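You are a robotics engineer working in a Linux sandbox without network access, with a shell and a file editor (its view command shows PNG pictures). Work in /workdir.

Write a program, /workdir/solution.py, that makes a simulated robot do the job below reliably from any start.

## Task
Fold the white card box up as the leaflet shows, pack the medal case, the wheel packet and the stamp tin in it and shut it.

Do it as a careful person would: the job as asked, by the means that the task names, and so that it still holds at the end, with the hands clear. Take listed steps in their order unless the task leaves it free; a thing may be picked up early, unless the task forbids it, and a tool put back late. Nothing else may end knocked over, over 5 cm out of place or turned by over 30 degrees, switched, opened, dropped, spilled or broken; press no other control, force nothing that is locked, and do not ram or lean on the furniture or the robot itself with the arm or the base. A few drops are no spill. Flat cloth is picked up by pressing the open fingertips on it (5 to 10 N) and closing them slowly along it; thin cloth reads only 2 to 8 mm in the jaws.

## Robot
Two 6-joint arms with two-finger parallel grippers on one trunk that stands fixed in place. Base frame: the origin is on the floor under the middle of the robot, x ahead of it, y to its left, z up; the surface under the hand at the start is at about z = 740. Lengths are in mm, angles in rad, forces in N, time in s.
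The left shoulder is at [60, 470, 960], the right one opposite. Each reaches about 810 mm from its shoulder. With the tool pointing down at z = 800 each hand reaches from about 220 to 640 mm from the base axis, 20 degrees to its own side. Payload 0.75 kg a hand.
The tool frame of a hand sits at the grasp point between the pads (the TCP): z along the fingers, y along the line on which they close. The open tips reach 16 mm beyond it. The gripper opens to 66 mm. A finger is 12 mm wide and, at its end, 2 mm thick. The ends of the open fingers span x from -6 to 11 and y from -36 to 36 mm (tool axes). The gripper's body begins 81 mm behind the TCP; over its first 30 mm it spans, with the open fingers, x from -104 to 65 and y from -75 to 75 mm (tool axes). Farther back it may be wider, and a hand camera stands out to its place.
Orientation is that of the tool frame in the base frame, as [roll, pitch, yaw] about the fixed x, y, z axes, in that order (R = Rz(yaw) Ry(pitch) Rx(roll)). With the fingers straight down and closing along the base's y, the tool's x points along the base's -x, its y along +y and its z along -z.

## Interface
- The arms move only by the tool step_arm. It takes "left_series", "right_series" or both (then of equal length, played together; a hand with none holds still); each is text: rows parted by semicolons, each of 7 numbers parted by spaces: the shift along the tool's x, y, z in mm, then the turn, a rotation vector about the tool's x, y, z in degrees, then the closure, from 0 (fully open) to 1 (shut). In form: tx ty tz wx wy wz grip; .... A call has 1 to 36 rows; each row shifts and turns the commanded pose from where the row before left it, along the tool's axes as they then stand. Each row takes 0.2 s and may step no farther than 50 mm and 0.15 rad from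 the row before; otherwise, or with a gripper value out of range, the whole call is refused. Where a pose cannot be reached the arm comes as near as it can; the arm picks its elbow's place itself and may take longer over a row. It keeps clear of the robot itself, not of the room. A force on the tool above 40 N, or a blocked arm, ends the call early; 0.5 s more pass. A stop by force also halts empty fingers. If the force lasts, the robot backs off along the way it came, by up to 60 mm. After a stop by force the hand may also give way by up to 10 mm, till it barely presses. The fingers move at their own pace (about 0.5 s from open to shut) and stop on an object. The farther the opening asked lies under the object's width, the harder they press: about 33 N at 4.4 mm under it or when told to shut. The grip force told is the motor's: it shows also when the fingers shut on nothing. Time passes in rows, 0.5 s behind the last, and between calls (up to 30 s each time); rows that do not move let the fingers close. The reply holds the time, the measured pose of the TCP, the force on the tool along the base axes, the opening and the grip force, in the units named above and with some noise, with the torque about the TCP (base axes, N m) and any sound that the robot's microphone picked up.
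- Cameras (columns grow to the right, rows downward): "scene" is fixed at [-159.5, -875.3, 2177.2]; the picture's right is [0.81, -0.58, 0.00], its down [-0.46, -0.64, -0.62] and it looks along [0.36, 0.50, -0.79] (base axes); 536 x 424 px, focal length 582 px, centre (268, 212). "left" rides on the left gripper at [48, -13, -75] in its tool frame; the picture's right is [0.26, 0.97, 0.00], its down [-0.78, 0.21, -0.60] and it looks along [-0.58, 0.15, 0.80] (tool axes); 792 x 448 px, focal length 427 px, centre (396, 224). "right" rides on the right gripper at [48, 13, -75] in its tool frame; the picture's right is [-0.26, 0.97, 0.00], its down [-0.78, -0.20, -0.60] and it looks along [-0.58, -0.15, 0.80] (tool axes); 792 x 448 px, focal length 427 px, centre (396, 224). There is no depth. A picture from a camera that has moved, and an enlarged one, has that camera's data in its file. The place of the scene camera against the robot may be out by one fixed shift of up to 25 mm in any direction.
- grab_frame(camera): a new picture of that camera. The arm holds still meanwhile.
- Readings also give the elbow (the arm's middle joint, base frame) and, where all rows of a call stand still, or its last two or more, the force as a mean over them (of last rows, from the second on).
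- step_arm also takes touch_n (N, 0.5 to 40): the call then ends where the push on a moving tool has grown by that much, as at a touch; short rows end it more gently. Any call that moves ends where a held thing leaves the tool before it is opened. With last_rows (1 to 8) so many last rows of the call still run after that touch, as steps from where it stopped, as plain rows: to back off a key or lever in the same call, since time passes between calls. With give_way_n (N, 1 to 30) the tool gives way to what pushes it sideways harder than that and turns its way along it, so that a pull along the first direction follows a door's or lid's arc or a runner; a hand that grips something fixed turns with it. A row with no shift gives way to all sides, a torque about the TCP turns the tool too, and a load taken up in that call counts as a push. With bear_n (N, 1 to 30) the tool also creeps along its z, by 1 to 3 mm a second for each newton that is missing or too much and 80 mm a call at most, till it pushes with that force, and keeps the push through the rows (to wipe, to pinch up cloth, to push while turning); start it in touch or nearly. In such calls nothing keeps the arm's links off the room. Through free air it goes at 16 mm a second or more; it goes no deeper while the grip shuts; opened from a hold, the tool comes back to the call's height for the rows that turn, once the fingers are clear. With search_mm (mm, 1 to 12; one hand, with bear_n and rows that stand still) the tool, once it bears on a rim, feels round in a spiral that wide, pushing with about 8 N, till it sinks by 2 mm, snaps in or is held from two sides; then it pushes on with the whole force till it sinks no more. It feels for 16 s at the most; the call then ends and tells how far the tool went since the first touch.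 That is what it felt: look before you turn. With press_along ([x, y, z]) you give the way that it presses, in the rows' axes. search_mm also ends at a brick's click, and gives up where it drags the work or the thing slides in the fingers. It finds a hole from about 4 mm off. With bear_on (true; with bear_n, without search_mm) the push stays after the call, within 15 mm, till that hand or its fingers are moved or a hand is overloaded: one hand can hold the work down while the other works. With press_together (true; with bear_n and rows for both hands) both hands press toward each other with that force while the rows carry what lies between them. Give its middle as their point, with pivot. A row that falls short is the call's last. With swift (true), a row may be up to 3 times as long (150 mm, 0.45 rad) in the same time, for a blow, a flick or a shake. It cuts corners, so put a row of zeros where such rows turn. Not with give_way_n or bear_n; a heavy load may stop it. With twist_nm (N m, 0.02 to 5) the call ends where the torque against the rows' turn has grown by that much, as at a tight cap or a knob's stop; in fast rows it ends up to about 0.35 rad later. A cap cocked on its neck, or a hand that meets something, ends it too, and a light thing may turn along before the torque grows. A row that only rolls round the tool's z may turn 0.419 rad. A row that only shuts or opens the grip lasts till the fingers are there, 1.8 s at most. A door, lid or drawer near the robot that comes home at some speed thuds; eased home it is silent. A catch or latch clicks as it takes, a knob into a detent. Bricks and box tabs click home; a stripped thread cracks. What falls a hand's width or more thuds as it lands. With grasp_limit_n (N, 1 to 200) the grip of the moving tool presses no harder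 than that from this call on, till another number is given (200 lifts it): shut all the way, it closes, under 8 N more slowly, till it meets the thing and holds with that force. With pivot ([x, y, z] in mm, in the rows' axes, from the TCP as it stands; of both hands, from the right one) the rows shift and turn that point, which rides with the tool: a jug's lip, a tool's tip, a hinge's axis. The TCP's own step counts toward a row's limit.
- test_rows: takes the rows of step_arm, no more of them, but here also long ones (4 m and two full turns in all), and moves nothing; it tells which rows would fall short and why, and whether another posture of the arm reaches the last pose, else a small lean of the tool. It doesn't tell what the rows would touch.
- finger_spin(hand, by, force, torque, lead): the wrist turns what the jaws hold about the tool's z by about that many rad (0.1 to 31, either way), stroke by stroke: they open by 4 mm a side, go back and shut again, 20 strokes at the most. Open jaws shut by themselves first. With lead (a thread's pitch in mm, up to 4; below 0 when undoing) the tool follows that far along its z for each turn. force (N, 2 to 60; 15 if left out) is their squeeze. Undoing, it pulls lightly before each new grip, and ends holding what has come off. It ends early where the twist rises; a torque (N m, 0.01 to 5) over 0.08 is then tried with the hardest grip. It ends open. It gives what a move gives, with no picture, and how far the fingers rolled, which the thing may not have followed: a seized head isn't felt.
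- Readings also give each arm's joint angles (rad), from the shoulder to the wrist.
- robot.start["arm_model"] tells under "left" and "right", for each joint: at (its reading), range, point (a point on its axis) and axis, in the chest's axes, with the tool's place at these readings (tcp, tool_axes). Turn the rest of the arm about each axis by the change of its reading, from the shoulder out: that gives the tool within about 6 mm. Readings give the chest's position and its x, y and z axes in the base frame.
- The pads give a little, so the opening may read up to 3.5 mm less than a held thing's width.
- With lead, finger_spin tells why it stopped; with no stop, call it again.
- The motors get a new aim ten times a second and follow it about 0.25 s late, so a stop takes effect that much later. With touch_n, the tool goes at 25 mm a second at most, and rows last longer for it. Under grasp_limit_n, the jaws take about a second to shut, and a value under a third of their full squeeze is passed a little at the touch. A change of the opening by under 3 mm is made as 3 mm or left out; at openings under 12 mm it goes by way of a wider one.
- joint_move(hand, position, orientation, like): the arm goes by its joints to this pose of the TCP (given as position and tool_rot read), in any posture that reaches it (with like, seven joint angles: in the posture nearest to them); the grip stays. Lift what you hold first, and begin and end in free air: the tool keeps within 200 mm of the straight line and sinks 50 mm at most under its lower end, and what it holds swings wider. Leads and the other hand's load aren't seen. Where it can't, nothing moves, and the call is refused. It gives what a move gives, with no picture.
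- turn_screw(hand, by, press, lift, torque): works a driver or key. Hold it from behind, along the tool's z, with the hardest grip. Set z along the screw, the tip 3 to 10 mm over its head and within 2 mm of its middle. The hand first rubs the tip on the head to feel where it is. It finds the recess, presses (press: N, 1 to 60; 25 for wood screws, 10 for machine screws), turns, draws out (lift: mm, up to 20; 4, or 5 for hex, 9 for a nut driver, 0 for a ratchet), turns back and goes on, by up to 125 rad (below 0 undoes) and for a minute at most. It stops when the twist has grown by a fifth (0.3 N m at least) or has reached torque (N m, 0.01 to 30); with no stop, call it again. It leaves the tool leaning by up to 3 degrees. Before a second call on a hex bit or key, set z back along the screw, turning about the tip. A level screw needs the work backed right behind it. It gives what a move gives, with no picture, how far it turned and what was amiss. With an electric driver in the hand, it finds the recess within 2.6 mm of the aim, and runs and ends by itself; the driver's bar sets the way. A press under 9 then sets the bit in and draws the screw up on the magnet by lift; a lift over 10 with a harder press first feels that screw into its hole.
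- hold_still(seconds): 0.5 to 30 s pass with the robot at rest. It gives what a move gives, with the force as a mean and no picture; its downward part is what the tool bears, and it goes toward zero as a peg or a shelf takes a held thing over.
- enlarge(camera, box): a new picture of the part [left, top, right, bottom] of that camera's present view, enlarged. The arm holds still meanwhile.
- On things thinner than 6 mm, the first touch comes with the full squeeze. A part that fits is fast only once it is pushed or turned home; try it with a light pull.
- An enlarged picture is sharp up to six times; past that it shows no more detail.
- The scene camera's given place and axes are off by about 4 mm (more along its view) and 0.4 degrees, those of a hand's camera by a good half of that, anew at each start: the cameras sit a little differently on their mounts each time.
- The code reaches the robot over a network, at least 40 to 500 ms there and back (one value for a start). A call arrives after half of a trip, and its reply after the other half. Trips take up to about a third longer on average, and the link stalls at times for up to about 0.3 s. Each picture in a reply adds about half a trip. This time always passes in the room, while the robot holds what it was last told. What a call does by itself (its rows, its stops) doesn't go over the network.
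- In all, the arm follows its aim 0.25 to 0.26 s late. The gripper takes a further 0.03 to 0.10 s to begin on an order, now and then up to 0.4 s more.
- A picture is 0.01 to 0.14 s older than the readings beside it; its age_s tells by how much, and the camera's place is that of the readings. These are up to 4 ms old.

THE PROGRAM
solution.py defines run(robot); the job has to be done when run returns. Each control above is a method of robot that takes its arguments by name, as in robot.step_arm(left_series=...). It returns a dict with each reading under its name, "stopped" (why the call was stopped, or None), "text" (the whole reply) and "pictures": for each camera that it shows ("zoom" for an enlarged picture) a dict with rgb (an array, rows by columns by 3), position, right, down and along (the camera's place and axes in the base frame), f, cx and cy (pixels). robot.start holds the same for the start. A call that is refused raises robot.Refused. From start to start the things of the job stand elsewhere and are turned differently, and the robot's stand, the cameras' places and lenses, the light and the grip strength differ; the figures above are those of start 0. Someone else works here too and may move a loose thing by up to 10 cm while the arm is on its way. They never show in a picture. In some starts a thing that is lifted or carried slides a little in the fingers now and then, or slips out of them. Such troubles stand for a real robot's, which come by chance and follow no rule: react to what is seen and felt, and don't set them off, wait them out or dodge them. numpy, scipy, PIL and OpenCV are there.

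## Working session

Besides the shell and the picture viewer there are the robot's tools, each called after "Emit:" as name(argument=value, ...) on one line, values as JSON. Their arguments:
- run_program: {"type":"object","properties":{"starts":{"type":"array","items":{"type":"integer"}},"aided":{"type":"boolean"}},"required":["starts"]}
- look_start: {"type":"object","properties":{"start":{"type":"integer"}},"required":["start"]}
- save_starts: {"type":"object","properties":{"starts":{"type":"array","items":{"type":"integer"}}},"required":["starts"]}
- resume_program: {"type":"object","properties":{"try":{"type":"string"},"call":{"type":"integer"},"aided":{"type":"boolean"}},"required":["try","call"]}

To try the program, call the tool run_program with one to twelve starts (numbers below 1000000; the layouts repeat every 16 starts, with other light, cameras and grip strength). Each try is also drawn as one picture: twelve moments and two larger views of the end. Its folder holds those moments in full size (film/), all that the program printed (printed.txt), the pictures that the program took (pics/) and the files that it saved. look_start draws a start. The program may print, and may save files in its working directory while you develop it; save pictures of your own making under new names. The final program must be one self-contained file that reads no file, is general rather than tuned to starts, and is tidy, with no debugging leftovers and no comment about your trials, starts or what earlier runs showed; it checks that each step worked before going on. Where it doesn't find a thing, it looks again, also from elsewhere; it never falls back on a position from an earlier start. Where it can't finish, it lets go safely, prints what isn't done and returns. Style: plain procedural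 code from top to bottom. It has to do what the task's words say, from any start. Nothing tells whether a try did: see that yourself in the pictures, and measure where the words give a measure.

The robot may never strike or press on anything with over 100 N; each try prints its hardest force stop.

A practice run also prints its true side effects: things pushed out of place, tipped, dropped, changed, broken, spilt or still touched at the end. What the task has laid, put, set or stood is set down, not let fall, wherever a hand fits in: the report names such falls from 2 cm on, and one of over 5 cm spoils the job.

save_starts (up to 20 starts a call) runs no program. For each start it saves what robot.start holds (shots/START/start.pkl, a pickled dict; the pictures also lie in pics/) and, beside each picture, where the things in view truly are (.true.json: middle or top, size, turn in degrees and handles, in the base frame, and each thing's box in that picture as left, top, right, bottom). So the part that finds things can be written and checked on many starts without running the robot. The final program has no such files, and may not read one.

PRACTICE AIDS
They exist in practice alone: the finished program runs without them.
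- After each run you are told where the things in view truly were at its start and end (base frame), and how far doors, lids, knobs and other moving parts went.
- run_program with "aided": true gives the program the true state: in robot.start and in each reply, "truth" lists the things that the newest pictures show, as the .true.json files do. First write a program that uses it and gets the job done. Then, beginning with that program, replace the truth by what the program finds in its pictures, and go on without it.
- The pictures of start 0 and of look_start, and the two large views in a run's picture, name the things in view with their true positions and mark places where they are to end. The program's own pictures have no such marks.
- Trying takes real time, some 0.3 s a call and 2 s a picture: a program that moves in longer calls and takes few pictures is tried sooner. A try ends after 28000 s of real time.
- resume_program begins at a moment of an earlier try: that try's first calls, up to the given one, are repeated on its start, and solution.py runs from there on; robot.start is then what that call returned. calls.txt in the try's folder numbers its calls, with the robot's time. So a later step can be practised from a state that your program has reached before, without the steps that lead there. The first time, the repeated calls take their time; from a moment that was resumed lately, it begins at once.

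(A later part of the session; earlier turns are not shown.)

```bash
cd /workdir/src; cat a_base.py b_model.py c_vision.py
```

```text
import re

import cv2
import numpy as np
from scipy.optimize import least_squares
from scipy.spatial.distance import cdist
from scipy.spatial.transform import Rotation

# ---------------------------------------------------------------- geometry and kinematics

HANDS = ('left', 'right')
SIDE = {'left': 1, 'right': -1}
TABLE = 740.0
TIP = 16.0                                  # the finger tips reach this far beyond the TCP
UPPER, FORE, WRIST = np.hypot(60, 300), 300.0, 200.0
LIMITS = np.array([[-3.0, 3.0], [-1.75, 1.18], [0.3, 3.05], [-2.95, 2.95], [-1.75, 2.1], [-2.9, 2.9]])
X, Y, UP = np.eye(3)
GOODS = {'wheel packet': np.array([95.0, 40, 20]), 'stamp tin': np.array([75.0, 46, 18]),
         'medal case': np.array([54.0, 54, 20])}

state = {}                                  # everything that is known about the robot and the room


class Trouble(Exception):
    """Something that went wrong in a step, which may be tried again."""


class Failure(Exception):
    """A step that could not be done."""


def vec(*values):
    return np.array(values, float)


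def unit(v):
    return np.asarray(v, float) / np.linalg.norm(v)


def rot_x(a):
    c, s = np.cos(a), np.sin(a)
    return np.array([[1, 0, 0], [0, c, -s], [0, s, c]])


def rot_y(a):
    c, s = np.cos(a), np.sin(a)
    return np.array([[c, 0, s], [0, 1, 0], [-s, 0, c]])


def rot_z(a):
    c, s = np.cos(a), np.sin(a)
    return np.array([[c, -s, 0], [s, c, 0], [0, 0, 1]])


def rot(v):
    return cv2.Rodrigues(np.asarray(v, float))[0]


def rot_vector(R):
    return Rotation.from_matrix(R).as_rotvec()


def wrap(a):
    return (a + np.pi) % (2 * np.pi) - np.pi


def axes(z, y):
    """Tool axes with the fingers along z, closing as nearly along y as they can."""
    z = unit(z)
    y = unit(y - z * np.dot(y, z))
    return np.column_stack([np.cross(y, z), y, z])


def shoulder(hand):
    return vec(60, 470 * SIDE[hand], 960)


def forward(hand, q):
    """TCP and tool axes for six joint angles."""
    s = SIDE[hand]
    R = rot_z(-s * q[0]) @ rot_y(q[1])
    p = shoulder(hand) + R @ vec(60, 0, 300)
    R = R @ rot_y(q[2] - np.pi / 2)
    p = p + FORE * R[:, 0]
    R = R @ rot_x(-s * q[3]) @ rot_y(q[4]) @ rot_x(-s * q[5])
    return p + WRIST * R[:, 0], R @ rot_y(np.pi / 2)


def inverse(hand, p, R, like=None, strict=True):
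    """Joint angles for a pose of the TCP, or None where it is out of reach."""
    s = SIDE[hand]
    w = p - WRIST * R[:, 2] - shoulder(hand)
    d = np.linalg.norm(w)
    if strict and not 150 < d < UPPER + FORE:
        return None
    turn, lean = np.arctan2(w[1], w[0]), np.arctan2(np.hypot(w[0], w[1]), w[2])
    upper = lean - np.arccos(np.clip((UPPER ** 2 + d * d - FORE ** 2) / (2 * UPPER * d), -1, 1))
    fore = lean + np.arccos(np.clip((FORE ** 2 + d * d - UPPER ** 2) / (2 * FORE * d), -1, 1))
    upper -= np.arctan2(60, 300)
    M = (rot_z(turn) @ rot_y(fore - np.pi / 2)).T @ R @ rot_y(-np.pi / 2)
    both = [vec(-s * turn, upper, fore - upper, -s * np.arctan2(k * M[1, 0], -k * M[2, 0]),
                k * np.arccos(np.clip(M[0, 0], -1, 1)), -s * np.arctan2(k * M[0, 1], k * M[0, 2])) for k in (1, -1)]
    q = both[0] if like is None else min(both, key=lambda q: np.abs(q - like)[3:5].sum())
    return q if not strict or np.all((q > LIMITS[:, 0]) & (q < LIMITS[:, 1])) else None


# ---------------------------------------------------------------- the card blank
# Box frame: origin on the table under the middle of the base, y toward the lid, z up.

CARD = 3.0


def mirrored(outline):
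    return [(-x, y) for x, y in outline][::-1]


def symmetric(half):
    return half + mirrored(half)


SIDE_WALL = [(86.6, -78.2), (134.6, -78.2), (134.6, 78.2), (86.6, 78.2)]
FRONT_EAR = [(89.9, -138.6), (122.4, -138.6), (132.4, -118.8), (132.4, -78.2), (89.9, -78.2)]
BACK_EAR = [(89.9, 78.2), (132.4, 78.2), (132.4, 113.7), (122.4, 133.6), (89.9, 133.6)]
WING = [(81.9, 136.4), (89.5, 137.5), (97.8, 142.8), (105.8, 151.6), (113.8, 163.8), (121.9, 179.8),
        (121.9, 260.6), (81.9, 276.4)]
SLOT = [(29.2, -77.8), (29.2, -73.2), (66.2, -73.2), (66.2, -77.8)]
# name: the panel it hangs on, a point on the crease, the crease's direction, the outline when flat
PANELS = {
    'base': (None, None, None, symmetric([(86.6, -81.5), (86.6, 81.7)])),
    'side+': ('base', (86.6, 0), (0, -1), SIDE_WALL),
    'side-': ('base', (-86.6, 0), (0, 1), mirrored(SIDE_WALL)),
    'front ear+': ('side+', (0, -78.2), (-1, 0), FRONT_EAR),
    'front ear-': ('side-', (0, -78.2), (-1, 0), mirrored(FRONT_EAR)),
    'back ear+': ('side+', (0, 78.2), (1, 0), BACK_EAR),
    'back ear-': ('side-', (0, 78.2), (1, 0), mirrored(BACK_EAR)),
    'front': ('base', (0, -81.5), (-1, 0), symmetric([(88, -129.5), (88, -88.5), (86.3, -81.5)])),
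    'top': ('front', (0, -129.5), (-1, 0), symmetric([(83.6, -136.3), (83.6, -129.5)])),
    'inner': ('top', (0, -136.3), (-1, 0), symmetric([(29.6, -182.8), (32.2, -185.8), (63, -185.8), (65.3, -182.8),
                                                      (80.5, -182.8), (83.6, -143), (83.6, -136.3)])),
    'back': ('base', (0, 81.7), (1, 0), symmetric([(86.5, 81.7), (86.5, 129.7)])),
    'lid': ('back', (0, 129.7), (1, 0), symmetric([(82.6, 129.7), (82.6, 282.8)])),
    'wing+': ('lid', (81.9, 0), (0, -1), WING),
    'wing-': ('lid', (-81.9, 0), (0, 1), mirrored(WING)),
    'flap': ('lid', (0, 282.8), (1, 0), symmetric([(77, 282.8), (65, 322.8)])),
}
NAMES = list(PANELS)


def panel_frames(folds):
    """Rotation and shift of each panel in the box frame, for fold angles in degrees."""
    frames = {}
    for name, (parent, point, direction, _) in PANELS.items():
        if parent is None:
            R, c = rot_x(-np.radians(folds.get('tilt', 0.0))), vec(*PANELS['lid'][1], 0)
            frames[name] = R, c - R @ c + CARD / 2 * UP
            continue
        R, t = frames[parent]
        a, c = np.radians(folds.get(name, 0.0)), vec(*point, 0)
        Q = rot_x(a * direction[0]) if direction[0] else rot_y(a * direction[1])
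        frames[name] = R @ Q, t + R @ (c - Q @ c)
    return frames


def within(outline, points):
    x, y = points[..., 0], points[..., 1]
    result = np.zeros(x.shape, bool)
    for (x0, y0), (x1, y1) in zip(outline, outline[1:] + outline[:1]):
        if y0 != y1:
            result ^= ((y0 > y) != (y1 > y)) & (x < (x1 - x0) * (y - y0) / (y1 - y0) + x0)
    return result


def edge_samples():
    """Points along all panel edges: panel, place, outward normal, whether cut, whether beside a slit."""
    rows = []
    for index, name in enumerate(NAMES):
        for outline in [PANELS[name][3]] + ([SLOT, mirrored(SLOT)] if name == 'base' else []):
            for a, b in zip(np.array(outline), np.array(outline[1:] + outline[:1])):
                length = np.linalg.norm(b - a)
                d, count = (b - a) / length, int((length - 2) / 4)
                rows += [[index, *(a + d * (1 + (k + 0.5) / count * (length - 2))), 0, d[1], -d[0], 0]
                         for k in range(count)]
    rows = np.array(rows)
    place, normal = rows[:, 1:4], rows[:, 4:]
    joined = np.any([within(p[3], place + normal) for p in PANELS.values()], axis=0)
    slit = np.any([within(p[3], place + 6 * normal) for p in PANELS.values()], axis=0)
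    cut = ~joined | within(SLOT, np.c_[np.abs((place + normal)[:, 0]), (place + normal)[:, 1]])
    return rows[:, 0].astype(int), place, normal, cut, slit


EDGE_PANEL, EDGE_PLACE, EDGE_NORMAL, EDGE_CUT, EDGE_SLIT = edge_samples()


def box_frame(box):
    """Rotation and origin of the box frame for a box at (x, y, yaw)."""
    return rot_z(box[2]), vec(box[0], box[1], TABLE)


# ---------------------------------------------------------------- cameras


def project(camera, points):
    place, R, f, cx, cy = camera
    d = (points - place) @ R
    depth = np.maximum(d[..., 2], 1.0)
    return np.stack([cx - 0.5 + f * d[..., 0] / depth, cy - 0.5 + f * d[..., 1] / depth], -1)


def sample(image, uv):
    return cv2.remap(image, uv[..., 0].astype('f4'), uv[..., 1].astype('f4'), cv2.INTER_LINEAR)


def read_pose(hand):
    reply = state['reply']
    return (vec(*reply[hand + '_position']), Rotation.from_euler('xyz', reply[hand + '_tool_rot']).as_matrix())


def read_joints(hand):
    coarse = np.delete(state['reply'][hand + '_joint angles'], 2)
    return inverse(hand, *read_pose(hand), like=coarse, strict=False)


def take_view(name, window=None):
    """A new picture, with what is needed to work out where it was taken from."""
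    robot = state['robot']
    if window is None:
        picture = robot.grab_frame(camera=name)['pictures'][name]
    else:
        picture = robot.enlarge(camera=name, box=window)['pictures']['zoom']
    rgb = cv2.GaussianBlur(picture['rgb'].astype('f4'), (0, 0), 0.8)
    R = Rotation.from_matrix(np.column_stack([picture['right'], picture['down'], picture['along']])).as_matrix()
    view = {'name': name, 'rgb': rgb, 'lens': (picture['f'], picture['cx'], picture['cy']),
            'place': vec(*picture['position']), 'axes': R}
    if name in HANDS:
        p, T = read_pose(name)
        view.update(joints=read_joints(name), place=T.T @ (view['place'] - p), axes=T.T @ R)
    bright = cv2.morphologyEx(rgb.max(2), cv2.MORPH_CLOSE, np.ones((9, 9)))
    view['clear'] = cv2.erode((bright > 0.42 * np.percentile(bright, 85)).astype('f4'), np.ones((3, 3)))
    return view


def weight_loads(q):
    """About the torques (N m) that the arm's weight puts on the shoulder, the elbow and the wrist."""
    wrist = 0.6 * np.sin(q[1] + q[2] + q[4] * np.cos(q[3]))
    elbow = 3.3 * np.sin(q[1] + q[2]) + wrist
    return 5.5 * np.sin(q[1] + 0.2) + elbow, elbow, wrist


def joint_error(q, errors):
    """What to add to the joint readings: a fixed offset each, and a sag that grows with the load."""
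    top, elbow, wrist = weight_loads(q)
    return errors[6:12] + vec(0, errors[12] * (top - 7), errors[13] * (elbow - 3), 0, errors[14] * wrist, 0)


def view_camera(view, errors=None):
    """The camera of a view, corrected by the errors of its mount and of the arm's joint readings."""
    errors = state['errors'][view['name']] if errors is None else errors
    place, R = view['place'] + errors[:3], rot(errors[3:6]) @ view['axes']
    if view['name'] in HANDS:
        p, T = forward(view['name'], view['joints'] + joint_error(view['joints'], errors))
        place, R = p + T @ place, T @ R
    return (place, R) + view['lens']


def whiteness(view):
    """+1 on white card, -1 on the wooden table, 0 where the robot hides both."""
    rgb, clear = view['rgb'], view['clear']
    ratio = (rgb[..., 2] + 5) / (rgb[..., 0] + 5)
    seen = ratio[(clear > 0) & (ratio < 1.25)]
    limit = np.clip(np.mean(np.percentile(seen, [8, 92])), 0.55, 0.75) if seen.size else 0.65
    return np.clip((ratio - limit) * 8, -1, 1).astype('f4') * clear


def table_grid(step):
    y, x = np.meshgrid(np.arange(-760, 760, step), np.arange(60, 860, step))
    return np.stack([x, y, np.full(x.shape, TABLE + CARD)], -1).astype(float)


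def search_blank(view):
    """Best match of the flat blank's outline anywhere on the table: (x, y, yaw) and its score."""
    step, half = 4.0, 76
    grid = table_grid(step)
    image = np.pad(sample(whiteness(view), project(view_camera(view), grid)), half)
    best, middle = (-1.0, None), vec(0, 68, 0)
    for yaw in np.radians(np.arange(0, 360, 3)):
        shape = np.zeros((2 * half + 1, 2 * half + 1), 'u1')
        for panel in PANELS.values():
            corners = (np.pad(panel[3], ((0, 0), (0, 1))) - middle) @ rot_z(yaw).T
            cv2.fillPoly(shape, [np.round((corners[:, 1::-1] / step + half) * 16).astype('i4')], 1, shift=4)
        ring = np.ones((7, 7), 'u1')
        template = 2.0 * shape - cv2.dilate(shape, ring) - 0.85 * cv2.erode(shape, ring)
        score = cv2.matchTemplate(image, template.astype('f4'), cv2.TM_CCORR) / np.abs(template).sum()
        at = np.unravel_index(score.argmax(), score.shape)
        if score[at] > best[0]:
            best = score[at], vec(*(grid[at] - rot_z(yaw) @ middle)[:2], wrap(yaw))
    return best[1], best[0]


def match_edges(view, camera, points, outward, along, reach):
    """Look across each edge point for the step from card to something darker."""
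    uv = project(camera, points)
    t = project(camera, points + along) - uv
    n = np.c_[t[:, 1], -t[:, 0]] / (np.linalg.norm(t, axis=1)[:, None] + 1e-9)
    n *= np.sign(((project(camera, points + outward) - uv) * n).sum(1))[:, None]
    s = np.arange(-reach - 2, reach + 2.1, 0.5)
    lines = uv[:, None] + s[:, None] * n[:, None]
    blue, clear = sample(view['rgb'][..., 2], lines), sample(view['clear'], lines) > 0.99
    fall = (blue[:, :-2] - blue[:, 2:]) * clear[:, :-2] * clear[:, 2:]
    k, i = np.clip(fall.argmax(1), 1, fall.shape[1] - 2), np.arange(len(uv))
    a, b, c = fall[i, k - 1], fall[i, k], fall[i, k + 1]
    offset = s[k + 1] + 0.5 * np.clip(0.5 * (a - c) / (a - 2 * b + c - 1e-6), -1, 1)
    found = (b > 6) & (a > 0) & (c > 0) & (np.abs(offset) < reach + 0.5)
    return uv + offset[:, None] * n, n, found


def match_flat(view, box, swing):
    """Tie the flat blank's outline to a view whose aim may be off by swing (rad); None if that fails."""
    R, origin = box_frame(box)
    local = EDGE_PLACE[EDGE_CUT] + CARD * UP
    points, outward, open_edge = local @ R.T + origin, EDGE_NORMAL[EDGE_CUT] @ R.T, ~EDGE_SLIT[EDGE_CUT]
    place, A, *lens = view_camera(view)
    white = cv2.GaussianBlur(whiteness(view), (0, 0), 2.5)
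    tilts = np.arange(-swing, swing + 1e-6, 5 / lens[0])
    best = (-1e9, None)
    for roll in np.arange(-round(swing / 0.04), round(swing / 0.04) + 1) * 0.04:
        turns = np.array([A @ vec(a, b, roll) for a in tilts for b in tilts])
        aims = Rotation.from_rotvec(turns).as_matrix() @ A
        score = sum(sign * sample(white, project((place, aims, *lens), (points - 4 * sign * outward)[open_edge])).sum(1)
                    for sign in (1, -1))
        if score.max() > best[0]:
            best = score.max(), turns[score.argmax()]

    def camera(x):
        return (place + x[:3], rot(x[3:] / 200) @ A, *lens)

    x = np.r_[0, 0, 0, best[1] * 200]
    for reach in (20, 14, 10, 6, 4, 3, 3):
        uv, n, found = match_edges(view, camera(x), points, outward, np.cross(UP, outward), reach)
        found &= open_edge | (reach < 8)
        if found.sum() < 60:
            return None
        fit = least_squares(lambda x: np.r_[((project(camera(x), points[found]) - uv[found]) * n[found]).sum(1),
                                            0.02 * x[:3]], x, loss='cauchy', f_scale=max(0.5, reach / 6))
        x = fit.x
    good = np.flatnonzero(found)[np.abs(fit.fun[:-3]) < 1.2]
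    if len(good) < max(60, 0.85 * found.sum()):
        return None
    tie = {key: view[key] for key in view if key not in ('rgb', 'clear')}
    tie.update(points=local[good], uv=uv[good], normals=n[good])
    return tie


ERROR_SPREAD = np.r_[2.5, 2.5, 2.5, np.radians([0.2, 0.2, 0.2, 1.0, 0.3, 0.4, 1.5, 1.5, 4.0, 0.1, 0.1, 0.3])]
SCENE_SPREAD = np.r_[15, 15, 15, np.radians([0.5, 0.5, 0.5])]


def adjust(ties):
    """Solve for the blank's place and the errors of all cameras and joints; False if the ties disagree."""
    scale = np.r_[50, 50, 0.2, SCENE_SPREAD, ERROR_SPREAD, ERROR_SPREAD]

    def unpack(x):
        x = x * scale
        return state['box'] + x[:3], {'scene': x[3:9], 'left': x[9:24], 'right': x[24:]}

    def misfits(x):
        box, errors = unpack(x)
        R, origin = box_frame(box)
        return [((project(view_camera(t, errors[t['name']]), t['points'] @ R.T + origin) - t['uv'])
                 * t['normals']).sum(1) for t in ties]

    x = np.r_[0, 0, 0, state['errors']['scene'], state['errors']['left'], state['errors']['right']] / scale
    fit = least_squares(lambda x: np.concatenate([m * np.sqrt(40 / len(m)) for m in misfits(x)] + [x]), x,
                        loss='soft_l1')
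    agree = max(np.sqrt(np.mean(m ** 2)) for m in misfits(fit.x)) < 2.0 and np.abs(fit.x).max() < 6
    if agree:
        state['box'], state['errors'] = unpack(fit.x)
    return agree
```

```bash
cd /workdir/src; cat d_room.py e_plan.py f_motion.py
```

```text
# ---------------------------------------------------------------- seeing the goods, the leaflet and the bare table

COLOURS = {'wheel packet': (0, 14, 0.55), 'stamp tin': (118, 50, 0.28), 'medal case': (232, 36, 0.22)}


def coloured(view, hue, tolerance, saturation):
    """Pixels within tolerance (degrees) of a hue that have at least this saturation."""
    h, s, v = cv2.split(cv2.cvtColor(view['rgb'] / 255, cv2.COLOR_RGB2HSV))
    return ((np.abs((h - hue + 180) % 360 - 180) < tolerance) & (s > saturation) & (s * v > 0.03)).astype('u1')


def symmetry(name):
    """How often a good looks the same in one full turn."""
    return 4 if GOODS[name][0] == GOODS[name][1] else 2


def good_corners(name, place):
    """The corners of a good; its place is the middle of its underside and its yaw."""
    corners = np.array([[x, y, z] for z in (0, 1) for x in (-0.5, 0.5) for y in (-0.5, 0.5)])
    return place[:3] + corners * GOODS[name] @ rot_z(place[3]).T


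def fill(mask, uv):
    cv2.fillPoly(mask, [np.round(np.clip(uv, -9e3, 9e3) * 16).astype('i4')], 1, shift=4)
    return mask


def climb(score, x, ways, sizes):
    """Step from x along the ways, by ever smaller steps, for as long as the score grows."""
    best = score(x)
    for size in sizes:
        before = -np.inf
        while best > before:
            before = best
            for step in np.vstack([ways, -ways]) * size:
                value = score(x + step)
                if value > best:
                    best, x = value, x + step
    return x


def find_good(view, name, floor=TABLE):
    """The place of a good that lies at the height floor, and how well (0 to 1) the picture bears that out."""
    camera, size, grid = view_camera(view), GOODS[name], table_grid(4.0)
    grid[..., 2] = floor + size[2] / 2
    found = cv2.morphologyEx(coloured(view, *COLOURS[name]), cv2.MORPH_OPEN, np.ones((2, 2)))
    plan = cv2.morphologyEx(sample(found, project(camera, grid)), cv2.MORPH_CLOSE, np.ones((5, 5)))
    count, labels, stats, _ = cv2.connectedComponentsWithStats(plan)
    misfit = np.abs(np.log(stats[1:, 4] * 16 / (1.4 * size[0] * size[1])))
    if count < 2 or misfit.min() > 1.5:
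        return None, 0.0
    middle = grid[labels == 1 + misfit.argmin()].mean(0)
    around = project(camera, middle + (size[0] / 2 + 25) * np.array([level(a) for a in range(0, 360, 30)]))
    pixels = cv2.findNonZero(found * fill(np.zeros_like(found), around))
    blob = fill(np.zeros_like(found), cv2.convexHull(pixels)[:, 0])
    votes = np.where(blob, 1, -view['clear']).astype('f4')

    def outline(place):
        uv = project(camera, good_corners(name, place)).astype('f4')
        return fill(np.zeros_like(found), cv2.convexHull(uv)[:, 0])

    def score(place):
        return votes[outline(place).view(bool)].sum()

    place = max((vec(*middle[:2], floor, yaw) for yaw in np.radians(np.arange(0, 180, 10))), key=score)
    place = climb(score, place, np.diag([1, 1, 0, 0.02])[[0, 1, 3]], (8, 4, 2, 1, 0.5))
    return place, (outline(place) & blob).sum() / (outline(place) | blob).sum()


def table_map(views, images):
    """The mean of images, one for each view, over the table; 0 where no view shows it."""
    grid, total, weight = table_grid(4.0), 0.0, 1e-6
    for view, image in zip(views, images):
        uv = project(view_camera(view), grid)
        total, weight = total + sample(image * view['clear'], uv), weight + sample(view['clear'], uv)
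    return total / weight


def blank_cover(points, box, margin):
    """Which points lie within margin of the card, were it at the place box with its lid laid flat."""
    R, origin = box_frame(box)
    Q, t, _ = card_shape({'tilt': 0, 'back': 0, 'lid': 0})
    return gaps((points - origin) @ R * [1, 1, 0], Q, t, PANEL_LOW, PANEL_HIGH).min(1) <= margin


def find_leaflet(views):
    """The leaflet as a block that leans back from its foot, the line where the table turns white behind the blank."""
    grid = table_grid(4.0)
    white = table_map(views, [whiteness(view) for view in views])
    white[blank_cover(grid.reshape(-1, 3), state['box'], 6).reshape(white.shape) | (grid[..., 0] < 380)] = 0
    offsets = np.stack(np.meshgrid(*[np.arange(-60, 61) * 4.0] * 2, [0], indexing='ij'), -1)[:, :, 0]
    best = (0.25, [])
    for yaw in np.radians(np.arange(-44, 45, 2)):
        depth, side, _ = np.moveaxis(offsets @ rot_z(yaw), -1, 0)
        template = 2.0 * ((depth > 0) & (depth < 24) & (abs(side) < 200)) - ((abs(depth) < 24) & (abs(side) < 225))
        score = cv2.filter2D(white, -1, template / np.abs(template).sum(), borderType=cv2.BORDER_CONSTANT)
        if score.max() > best[0]:
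            foot = grid[np.unravel_index(score.argmax(), score.shape)]
            best = score.max(), [(rot_z(yaw) @ rot_y(0.5), foot, vec(0, -208, 0), vec(160, 208, 340))]
    return best[1]


def find_table(views):
    """Points on the table that are well away from its edges and from strange things."""
    grid = table_grid(4.0)
    points = grid.reshape(-1, 3)
    table = table_map(views, [coloured(view, 32, 12, 0.33) for view in views]).ravel() > 0.6
    table |= blank_cover(points, state['box'], 10)
    for place in state['goods'].values():
        table |= np.linalg.norm(points - place[:3], axis=1) < 75
    table = cv2.morphologyEx(table.reshape(grid.shape[:2]).astype('u1'), cv2.MORPH_CLOSE, np.ones((5, 5)))
    inside = cv2.distanceTransform(table, cv2.DIST_L2, 3) * 4 > 80
    return grid[::5, ::5][inside[::5, ::5]] - CARD * UP


# ---------------------------------------------------------------- choosing postures that reach and keep clear
# A pose is (TCP, tool axes, opening, push): the push is the force that the finger tips are to exert there.

NO_PUSH = np.zeros(3)
# The hand as balls (x, y, z, radius) in the tool frame; a finger's y counts from its pad.
PALM = np.array([[x, y, -83, 21] for x in (-21, 21) for y in (-59, -20, 20, 59)]
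                + [[46, 0, -80, 24], [-62, 0, -113, 27], [-88, 0, -113, 27],
                   [0, 0, -125, 44], [0, 0, -165, 38], [0, 0, -200, 42]], float)
FINGER = np.array([[x, y, z, y] for xs, y, z in (((0, 7), 3, 11), ((-3, 7), 6, -2), ((-7, 8), 8.5, -14),
                                                   ((-9, 9), 11, -28), ((-8, 8), 14, -46)) for x in xs], float)
PLATFORM = (np.eye(3), np.zeros(3), vec(-400, -600, 783), vec(175, 600, 833))
PANEL_LOW = np.array([[*np.min(panel[3], 0), -CARD / 2] for panel in PANELS.values()])
PANEL_HIGH = np.array([[*np.max(panel[3], 0), CARD / 2] for panel in PANELS.values()])
EASY, HARD = 12.0, 40.0                     # costs up to which a plan is good, and is still tried


def lean(degrees, heading):
    """The way the fingers point when they lean from straight down toward the level direction heading."""
    a = np.radians(degrees)
    return np.sin(a) * heading - np.cos(a) * UP


def level(degrees):
    return vec(np.cos(np.radians(degrees)), np.sin(np.radians(degrees)), 0)


def at(tip, T, opening=0.0, push=NO_PUSH):
    """Pose with the middle between the finger tips at tip and tool axes T, all in the box frame."""
    R, origin = box_frame(state['box'])
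    return origin + R @ (tip - TIP * T[:, 2]), R @ T, opening, R @ push


def lowest_corner(T):
    """From the middle of a finger's end to its lowest corner."""
    return (3.5 - 5.5 * np.clip(T[2, 0] / 0.05, -1, 1)) * T[:, 0]


def pad_at(point, T, facing, opening, push=NO_PUSH):
    """Pose with the lowest corner of the pad that looks along facing at point."""
    return at(point + np.sign(facing @ T[:, 1]) * opening / 2 * T[:, 1] - lowest_corner(T), T, opening, push)


def backed(pose, distance, opening=None):
    """The pose drawn back along the fingers, pushing on nothing."""
    return pose[0] - distance * pose[1][:, 2], pose[1], pose[2] if opening is None else opening, NO_PUSH


def raised(pose, height):
    return pose[0] + height * UP, pose[1], pose[2], NO_PUSH


def balls(hand, q, opening):
    """The arm from the elbow on as balls (x, y, z, radius) in the base frame; the fingers come last."""
    p, R = forward(hand, q)
    finger = FINGER + [0, opening / 2, 0, 0]
    local = np.vstack([PALM, finger, finger * [1, -1, 1, 1]])
    elbow = shoulder(hand) + rot_z(-SIDE[hand] * q[0]) @ rot_y(q[1]) @ vec(60, 0, 300)
    arm = elbow + np.outer([0, 0.2, 0.4, 0.6, 0.8], p - WRIST * R[:, 2] - elbow)
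    return np.column_stack([np.vstack([arm, p + local[:, :3] @ R.T]), np.append(np.full(5, 42.0), local[:, 3])])


def card_shape(folds, touched=()):
    """The panels' axes and origins in the box frame, and which of them the fingers are to keep off."""
    Q, t = (np.array(each) for each in zip(*panel_frames({**state['folds'], **folds}).values()))
    standing = (Q[:, 2, 2] < 0.99) | (t[:, 2] > 12 + CARD)
    return Q, t, standing & np.array([name not in touched for name in NAMES])


def room_blocks():
    """The robot's platform, the leaflet and the goods: axes, origins, and two opposite corners of each."""
    goods = [(rot_z(place[3]), place[:3], -GOODS[name] * [0.5, 0.5, 0], GOODS[name] * [0.5, 0.5, 1])
             for name, place in state['goods'].items()]
    return [np.array(each) for each in zip(PLATFORM, *state['leaflet'], *goods)]


def gaps(points, Q, t, low, high):
    """Distance of each point from each block."""
    local = ((points[None] - t[:, None]) @ Q).swapaxes(0, 1)
    return np.sqrt((np.maximum(np.maximum(low - local, local - high), 0) ** 2).sum(-1))


def tightness(body, shapes, other=None, berth=-2.0):
    """How many mm are lacking for the balls of an arm to be clear of everything; the fingers need only berth."""
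    points, radii, solid = body[:, :3], body[:, 3:], len(body) - 2 * len(FINGER)
    room, height = room_blocks(), points[:, 2:] - radii - TABLE
    margins = np.where(room[3][:, 2] > 50, 14, 4)
    margins[0] = 24
    lack = [np.max(margins + radii - gaps(points, *room)), 12 - height[:solid].min(), berth - height.min()]
    R, origin = box_frame(state['box'])
    for Q, t, shunned in shapes:
        gap = gaps((points - origin) @ R, Q, t, PANEL_LOW, PANEL_HIGH) - radii
        lack += [max(8, berth) - gap[:solid].min(), berth - gap[solid:, shunned].min(initial=99)]
    if other is not None:
        lack.append(22 - np.min(cdist(points, other[:, :3]) - radii - other[:, 3]))
    return max(0.0, *lack)


def strain(q):
    """A cost for joints near their ends, an arm at full stretch and a wrist that is nearly straight."""
    margin = np.minimum(q - LIMITS[:, 0], LIMITS[:, 1] - q).min()
    return 60 * max(0, 0.25 - margin) + 30 * max(0, 0.85 - q[2]) + 60 * max(0, 0.4 - q[4]) \
        + 4 * max(0, abs(q[3]) - 1.3) + 0.3 * abs(q[5])


def judge(hand, steps, other=None, bound=np.inf):
    """Cost of a series of (pose, shapes of the card), and the balls that it sweeps; other counts for the first."""
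    joints = [None]
    for pose, _ in steps:
        q = inverse(hand, *pose[:2], like=joints[-1])
        if q is None or strain(q) >= bound or (len(joints) > 1 and np.abs(q - joints[-1]).max() > 2.0):
            return np.inf, None
        joints.append(q)
    cost, swept = 0.0, []
    for q, (pose, shapes) in zip(joints[1:], steps):
        swept.append(balls(hand, q, pose[2]))
        cost, other = max(cost, strain(q) + 2 * tightness(swept[-1], shapes, other)), None
        if cost >= bound:
            return np.inf, None
    return cost, np.vstack(swept)


def choose(hand, options, steps_of, other=None, bound=HARD):
    """The best of the options (price, option): its cost, the option and the balls that it sweeps."""
    best = (np.inf, None, None)
    for price, option in sorted(options, key=lambda each: each[0]):
        if price >= bound:
            break
        cost, swept = judge(hand, steps_of(option), other, bound - price)
        if cost < np.inf:
            best, bound = (price + cost, option, swept), price + cost
    return best


def cheapest(plans):
    return min(plans, key=lambda plan: plan[0])


def other_hand(hand):
    return HANDS[1 - HANDS.index(hand)]


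# ---------------------------------------------------------------- moving

# How far each joint comes to rest from its command, after moving up and after moving down.
LAG_RISING = np.radians([-0.08, 0.40, 0.03, -0.30, -0.17, -0.10])
LAG_FALLING = np.radians([0.08, 0.70, 0.75, 0.13, 0.18, 0.15])
LAG_PER_LOAD = np.radians([0, 0.21, 0, 0, 0, 0])      # more after moving down, for each N m at the shoulder
STIFFNESS = vec(72, 265, 240, 70, 70, 20) * 1000      # of the joints, in N mm a radian


def joints_now(hand):
    q = read_joints(hand)
    return q + joint_error(q, state['errors'][hand])


def pose_now(hand):
    return (*forward(hand, joints_now(hand)), state['opening'][hand], NO_PUSH)


def pose_aimed(hand):
    return (*forward(hand, state['aim'][hand]), state['opening'][hand], NO_PUSH)


def body_now(hand):
    return balls(hand, state['aim'][hand], state['opening'][hand])


def jaws(hand):
    return state['reply'][hand + '_opening']


def tips(pose):
    return pose[0] + TIP * pose[1][:, 2]


def tip_rates(hand, q):
    """How the finger tips move with each joint."""
    places = np.array([tips(forward(hand, q + d)) for d in np.vstack([np.zeros(6), 1e-4 * np.eye(6)])])
    return (places[1:] - places[0]) / 1e-4


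def wait(seconds):
    state['reply'] = state['robot'].hold_still(seconds=seconds)


def take_over(hand):
    """Carry on from where the hand is, its command being its reading."""
    state['command'][hand] = read_pose(hand)
    state['aim'][hand] = joints_now(hand)
    state['lag'][hand] = np.zeros(6)
    state['trim'][hand] = np.zeros(6)
    state['push'][hand] = NO_PUSH


def anchor():
    """Make the hands' commands known, by ordering them to where they are in free air."""
    for hand in HANDS:
        take_over(hand)
        reply = state['reply']
        state['reply'] = state['robot'].joint_move(hand=hand, position=list(reply[hand + '_position']),
                                                   orientation=list(reply[hand + '_tool_rot']),
                                                   like=list(reply[hand + '_joint angles']))
    state['adrift'] = False


def rows_for(hand, path):
    """The rows for a path, allowing for the joints' errors, lag and give, and the hand's state after them."""
    (p, R), aim, lag, rows = state['command'][hand], state['aim'][hand], state['lag'][hand], []
    for q, opening, push in path:
        if np.any(q != aim):
            lag = np.clip(lag - 4 * (q - aim), LAG_RISING, LAG_FALLING + LAG_PER_LOAD * weight_loads(q)[0])
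        off = joint_error(q, state['errors'][hand]) + lag + state['trim'][hand]
        p1, R1 = forward(hand, q - off + tip_rates(hand, q) @ push / STIFFNESS)
        rows.append([*R.T @ (p1 - p), *np.degrees(rot_vector(R.T @ R1)), np.clip(1 - opening / 66, 0, 1)])
        p, R, aim = p1, R1, q
    text = '; '.join(' '.join('%.3f' % value for value in row) for row in rows)
    return text, dict(command=(p, R), aim=aim, lag=lag, opening=path[-1][1], push=path[-1][2])


def play(paths, loose=False, **options):
    """Run paths of (true joint angles, opening, push), one entry a row.

    With loose it does not matter if what was between the fingers comes free."""
    while any(paths.values()):
        count = min(36, max(len(path) for path in paths.values()))
        series = {hand: rows_for(hand, (path + path[-1:] * count)[:count]) for hand, path in paths.items() if path}
        reply = state['robot'].step_arm(**{hand + '_series': text for hand, (text, _) in series.items()}, **options)
        state['reply'], stopped = reply, reply['stopped']
        for hand, (_, after) in series.items():
            for key, value in after.items():
                state[key][hand] = value
        if stopped and loose and 'left the tool' in stopped:
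            count = int((re.findall(r'row (\d+)', stopped) or [count])[0])
            state['command'] = {hand: read_pose(hand) for hand in HANDS}
            paths = {hand: paths.get(hand, [])[count:] or [row_now(hand)] for hand in HANDS}
            continue
        if stopped:
            for hand in HANDS:
                take_over(hand)
        shortfalls = [float(mm) for mm in re.findall(r'short by ([\d.]+) mm', reply['text'])]
        state['adrift'] |= bool(stopped or shortfalls)
        if stopped or max(shortfalls, default=0) > 4:
            raise Trouble(stopped or 'an arm fell short of its aim')
        paths = {hand: path[count:] for hand, path in paths.items()}


def row_now(hand):
    return state['aim'][hand], state['opening'][hand], state['push'][hand]


def straight_path(hand, row, pose, step):
    """Rows from a row to a pose along a straight line, step mm each."""
    (q, opening0, push0), (p1, R1, opening1, push1) = row, pose
    p0, R0 = forward(hand, q)
    turn, path = rot_vector(R0.T @ R1), []
    count = int(np.ceil(max(np.linalg.norm(p1 - p0) / step, np.linalg.norm(turn) / min(0.1, step / 70),
                            np.linalg.norm(push1 - push0) / 4, 0.5)))
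    for s in np.arange(1, count + 1) / count:
        before, q = q, inverse(hand, p0 + s * (p1 - p0), R0 @ rot(s * turn), like=q)
        if q is None or np.abs(q - before).max() > 0.6:
            raise Trouble('the %s hand cannot reach %s' % (hand, np.round(p1)))
        path.append((q, opening0 + s * (opening1 - opening0), push0 + s * (push1 - push0)))
    return path


def move_both(poses, step=8.0, **options):
    """Move hands in step with each other, each along straight lines through its own list of poses."""
    paths = {hand: [row_now(hand)] for hand in poses}
    for k in range(max(len(each) for each in poses.values())):
        legs = {hand: straight_path(hand, paths[hand][-1], each[min(k, len(each) - 1)], step)
                for hand, each in poses.items()}
        count = max(len(leg) for leg in legs.values())
        for hand, leg in legs.items():
            paths[hand] += [leg[((i + 1) * len(leg) - 1) // count] for i in range(count)]
    play({hand: path[1:] for hand, path in paths.items()}, **options)


def move(hand, *poses, step=8.0, **options):
    move_both({hand: poses}, step, **options)


def follow(hand, poses, limit, extra=NO_PUSH):
    """Move through poses, pushing by up to limit harder where the tips lag; gives that extra push."""
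    for p, R, opening, push in poses:
        move(hand, (p, R, opening, push + extra), step=3, loose=True)
        rates = tip_rates(hand, state['aim'][hand])
        lag = tips(pose_aimed(hand)) - tips(pose_now(hand))
        extra = extra + 0.5 * np.linalg.solve(rates.T @ (rates / STIFFNESS[:, None]), lag)
        extra = extra * limit / max(limit, np.linalg.norm(extra))
    return extra


def trim(*hands):
    """Allow from now on for how far these hands, which touch nothing, have come to rest from their aim."""
    for hand in hands:
        state['trim'][hand] = np.clip(state['trim'][hand] + joints_now(hand) - state['aim'][hand], -0.02, 0.02)


def swing(hand, corners):
    """Joint angles, one set a row, that lead through these postures with all joints moving together."""
    joints = []
    for a, b in zip(corners, corners[1:]):
        poses = [forward(hand, q) for q in np.linspace(a, b, 9)]
        pace = max(max(np.linalg.norm(v[0] - u[0]) / 30, np.linalg.norm(v[1] - u[1]) / 0.145)
                   for u, v in zip(poses, poses[1:]))
        joints += list(np.linspace(a, b, int(np.ceil(8 * pace)) + 1)[1:])
    return joints or corners[-1:]


def travel(hand, pose):
    """Take the hand to a pose by a way that is clear of everything."""
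    start, goal = state['aim'][hand], inverse(hand, *pose[:2])
    if goal is None:
        raise Trouble('the %s hand cannot reach %s' % (hand, np.round(pose[0])))
    shapes, other, rng = [card_shape({})], body_now(other_hand(hand)), np.random.default_rng(0)
    upward, best = vec(0, -1, 0.6, 0, 0.3, 0), (np.inf, None)
    for size in np.linspace(0, 1, 40):
        detour = size * rng.normal(0, [0.3, 0, 0.3, 0, 0.3, 0])
        corners = [np.clip(q + np.sqrt(size) * rng.uniform(0, 0.8) * upward + detour, *LIMITS.T) for q in (start, goal)]
        joints = swing(hand, [start, *corners, goal])
        lack = sum(tightness(balls(hand, q, pose[2]), shapes, other, 14) + 99 * max(0, 0.25 - q[4]) for q in joints)
        if lack + 0.1 * len(joints) < best[0]:
            best = lack + 0.1 * len(joints), joints
        if lack < 2:
            break
    play({hand: [(q, pose[2], NO_PUSH) for q in best[1]]}, loose=True)


def park(*hands):
    for hand in hands:
        travel(hand, (vec(330, 450 * SIDE[hand], 1010), axes(-UP, Y), 66.0, NO_PUSH))


def let_go():
    """Ease off, open the fingers and draw the hands back, whatever they were doing."""
    for hand in sorted(HANDS, key=lambda hand: hand == state['holder']):
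        pose = backed(pose_now(hand), 0, min(66.0, jaws(hand) + 22))
        if tips(pose)[2] < TABLE + 220:
            for each in (pose, raised(backed(pose, 30), 5), raised(backed(pose, 60), 25)):
                try:
                    move(hand, each, step=5, loose=True, grasp_limit_n=200)
                except (Trouble, state['robot'].Refused):
                    pass
    state['holder'] = None
    state['folds']['tilt'] = 0.0


def begin(robot):
    state.update(robot=robot, reply=robot.start, command={}, aim={}, lag={}, trim={}, push={}, holder=None,
                 opening={hand: 66.0 for hand in HANDS}, box=vec(410, 0, 0), goods={}, leaflet=[],
                 folds={name: 0.0 for name in NAMES[1:] + ['tilt']},
                 errors={'scene': np.zeros(6), 'left': np.zeros(15), 'right': np.zeros(15)})
    anchor()
```

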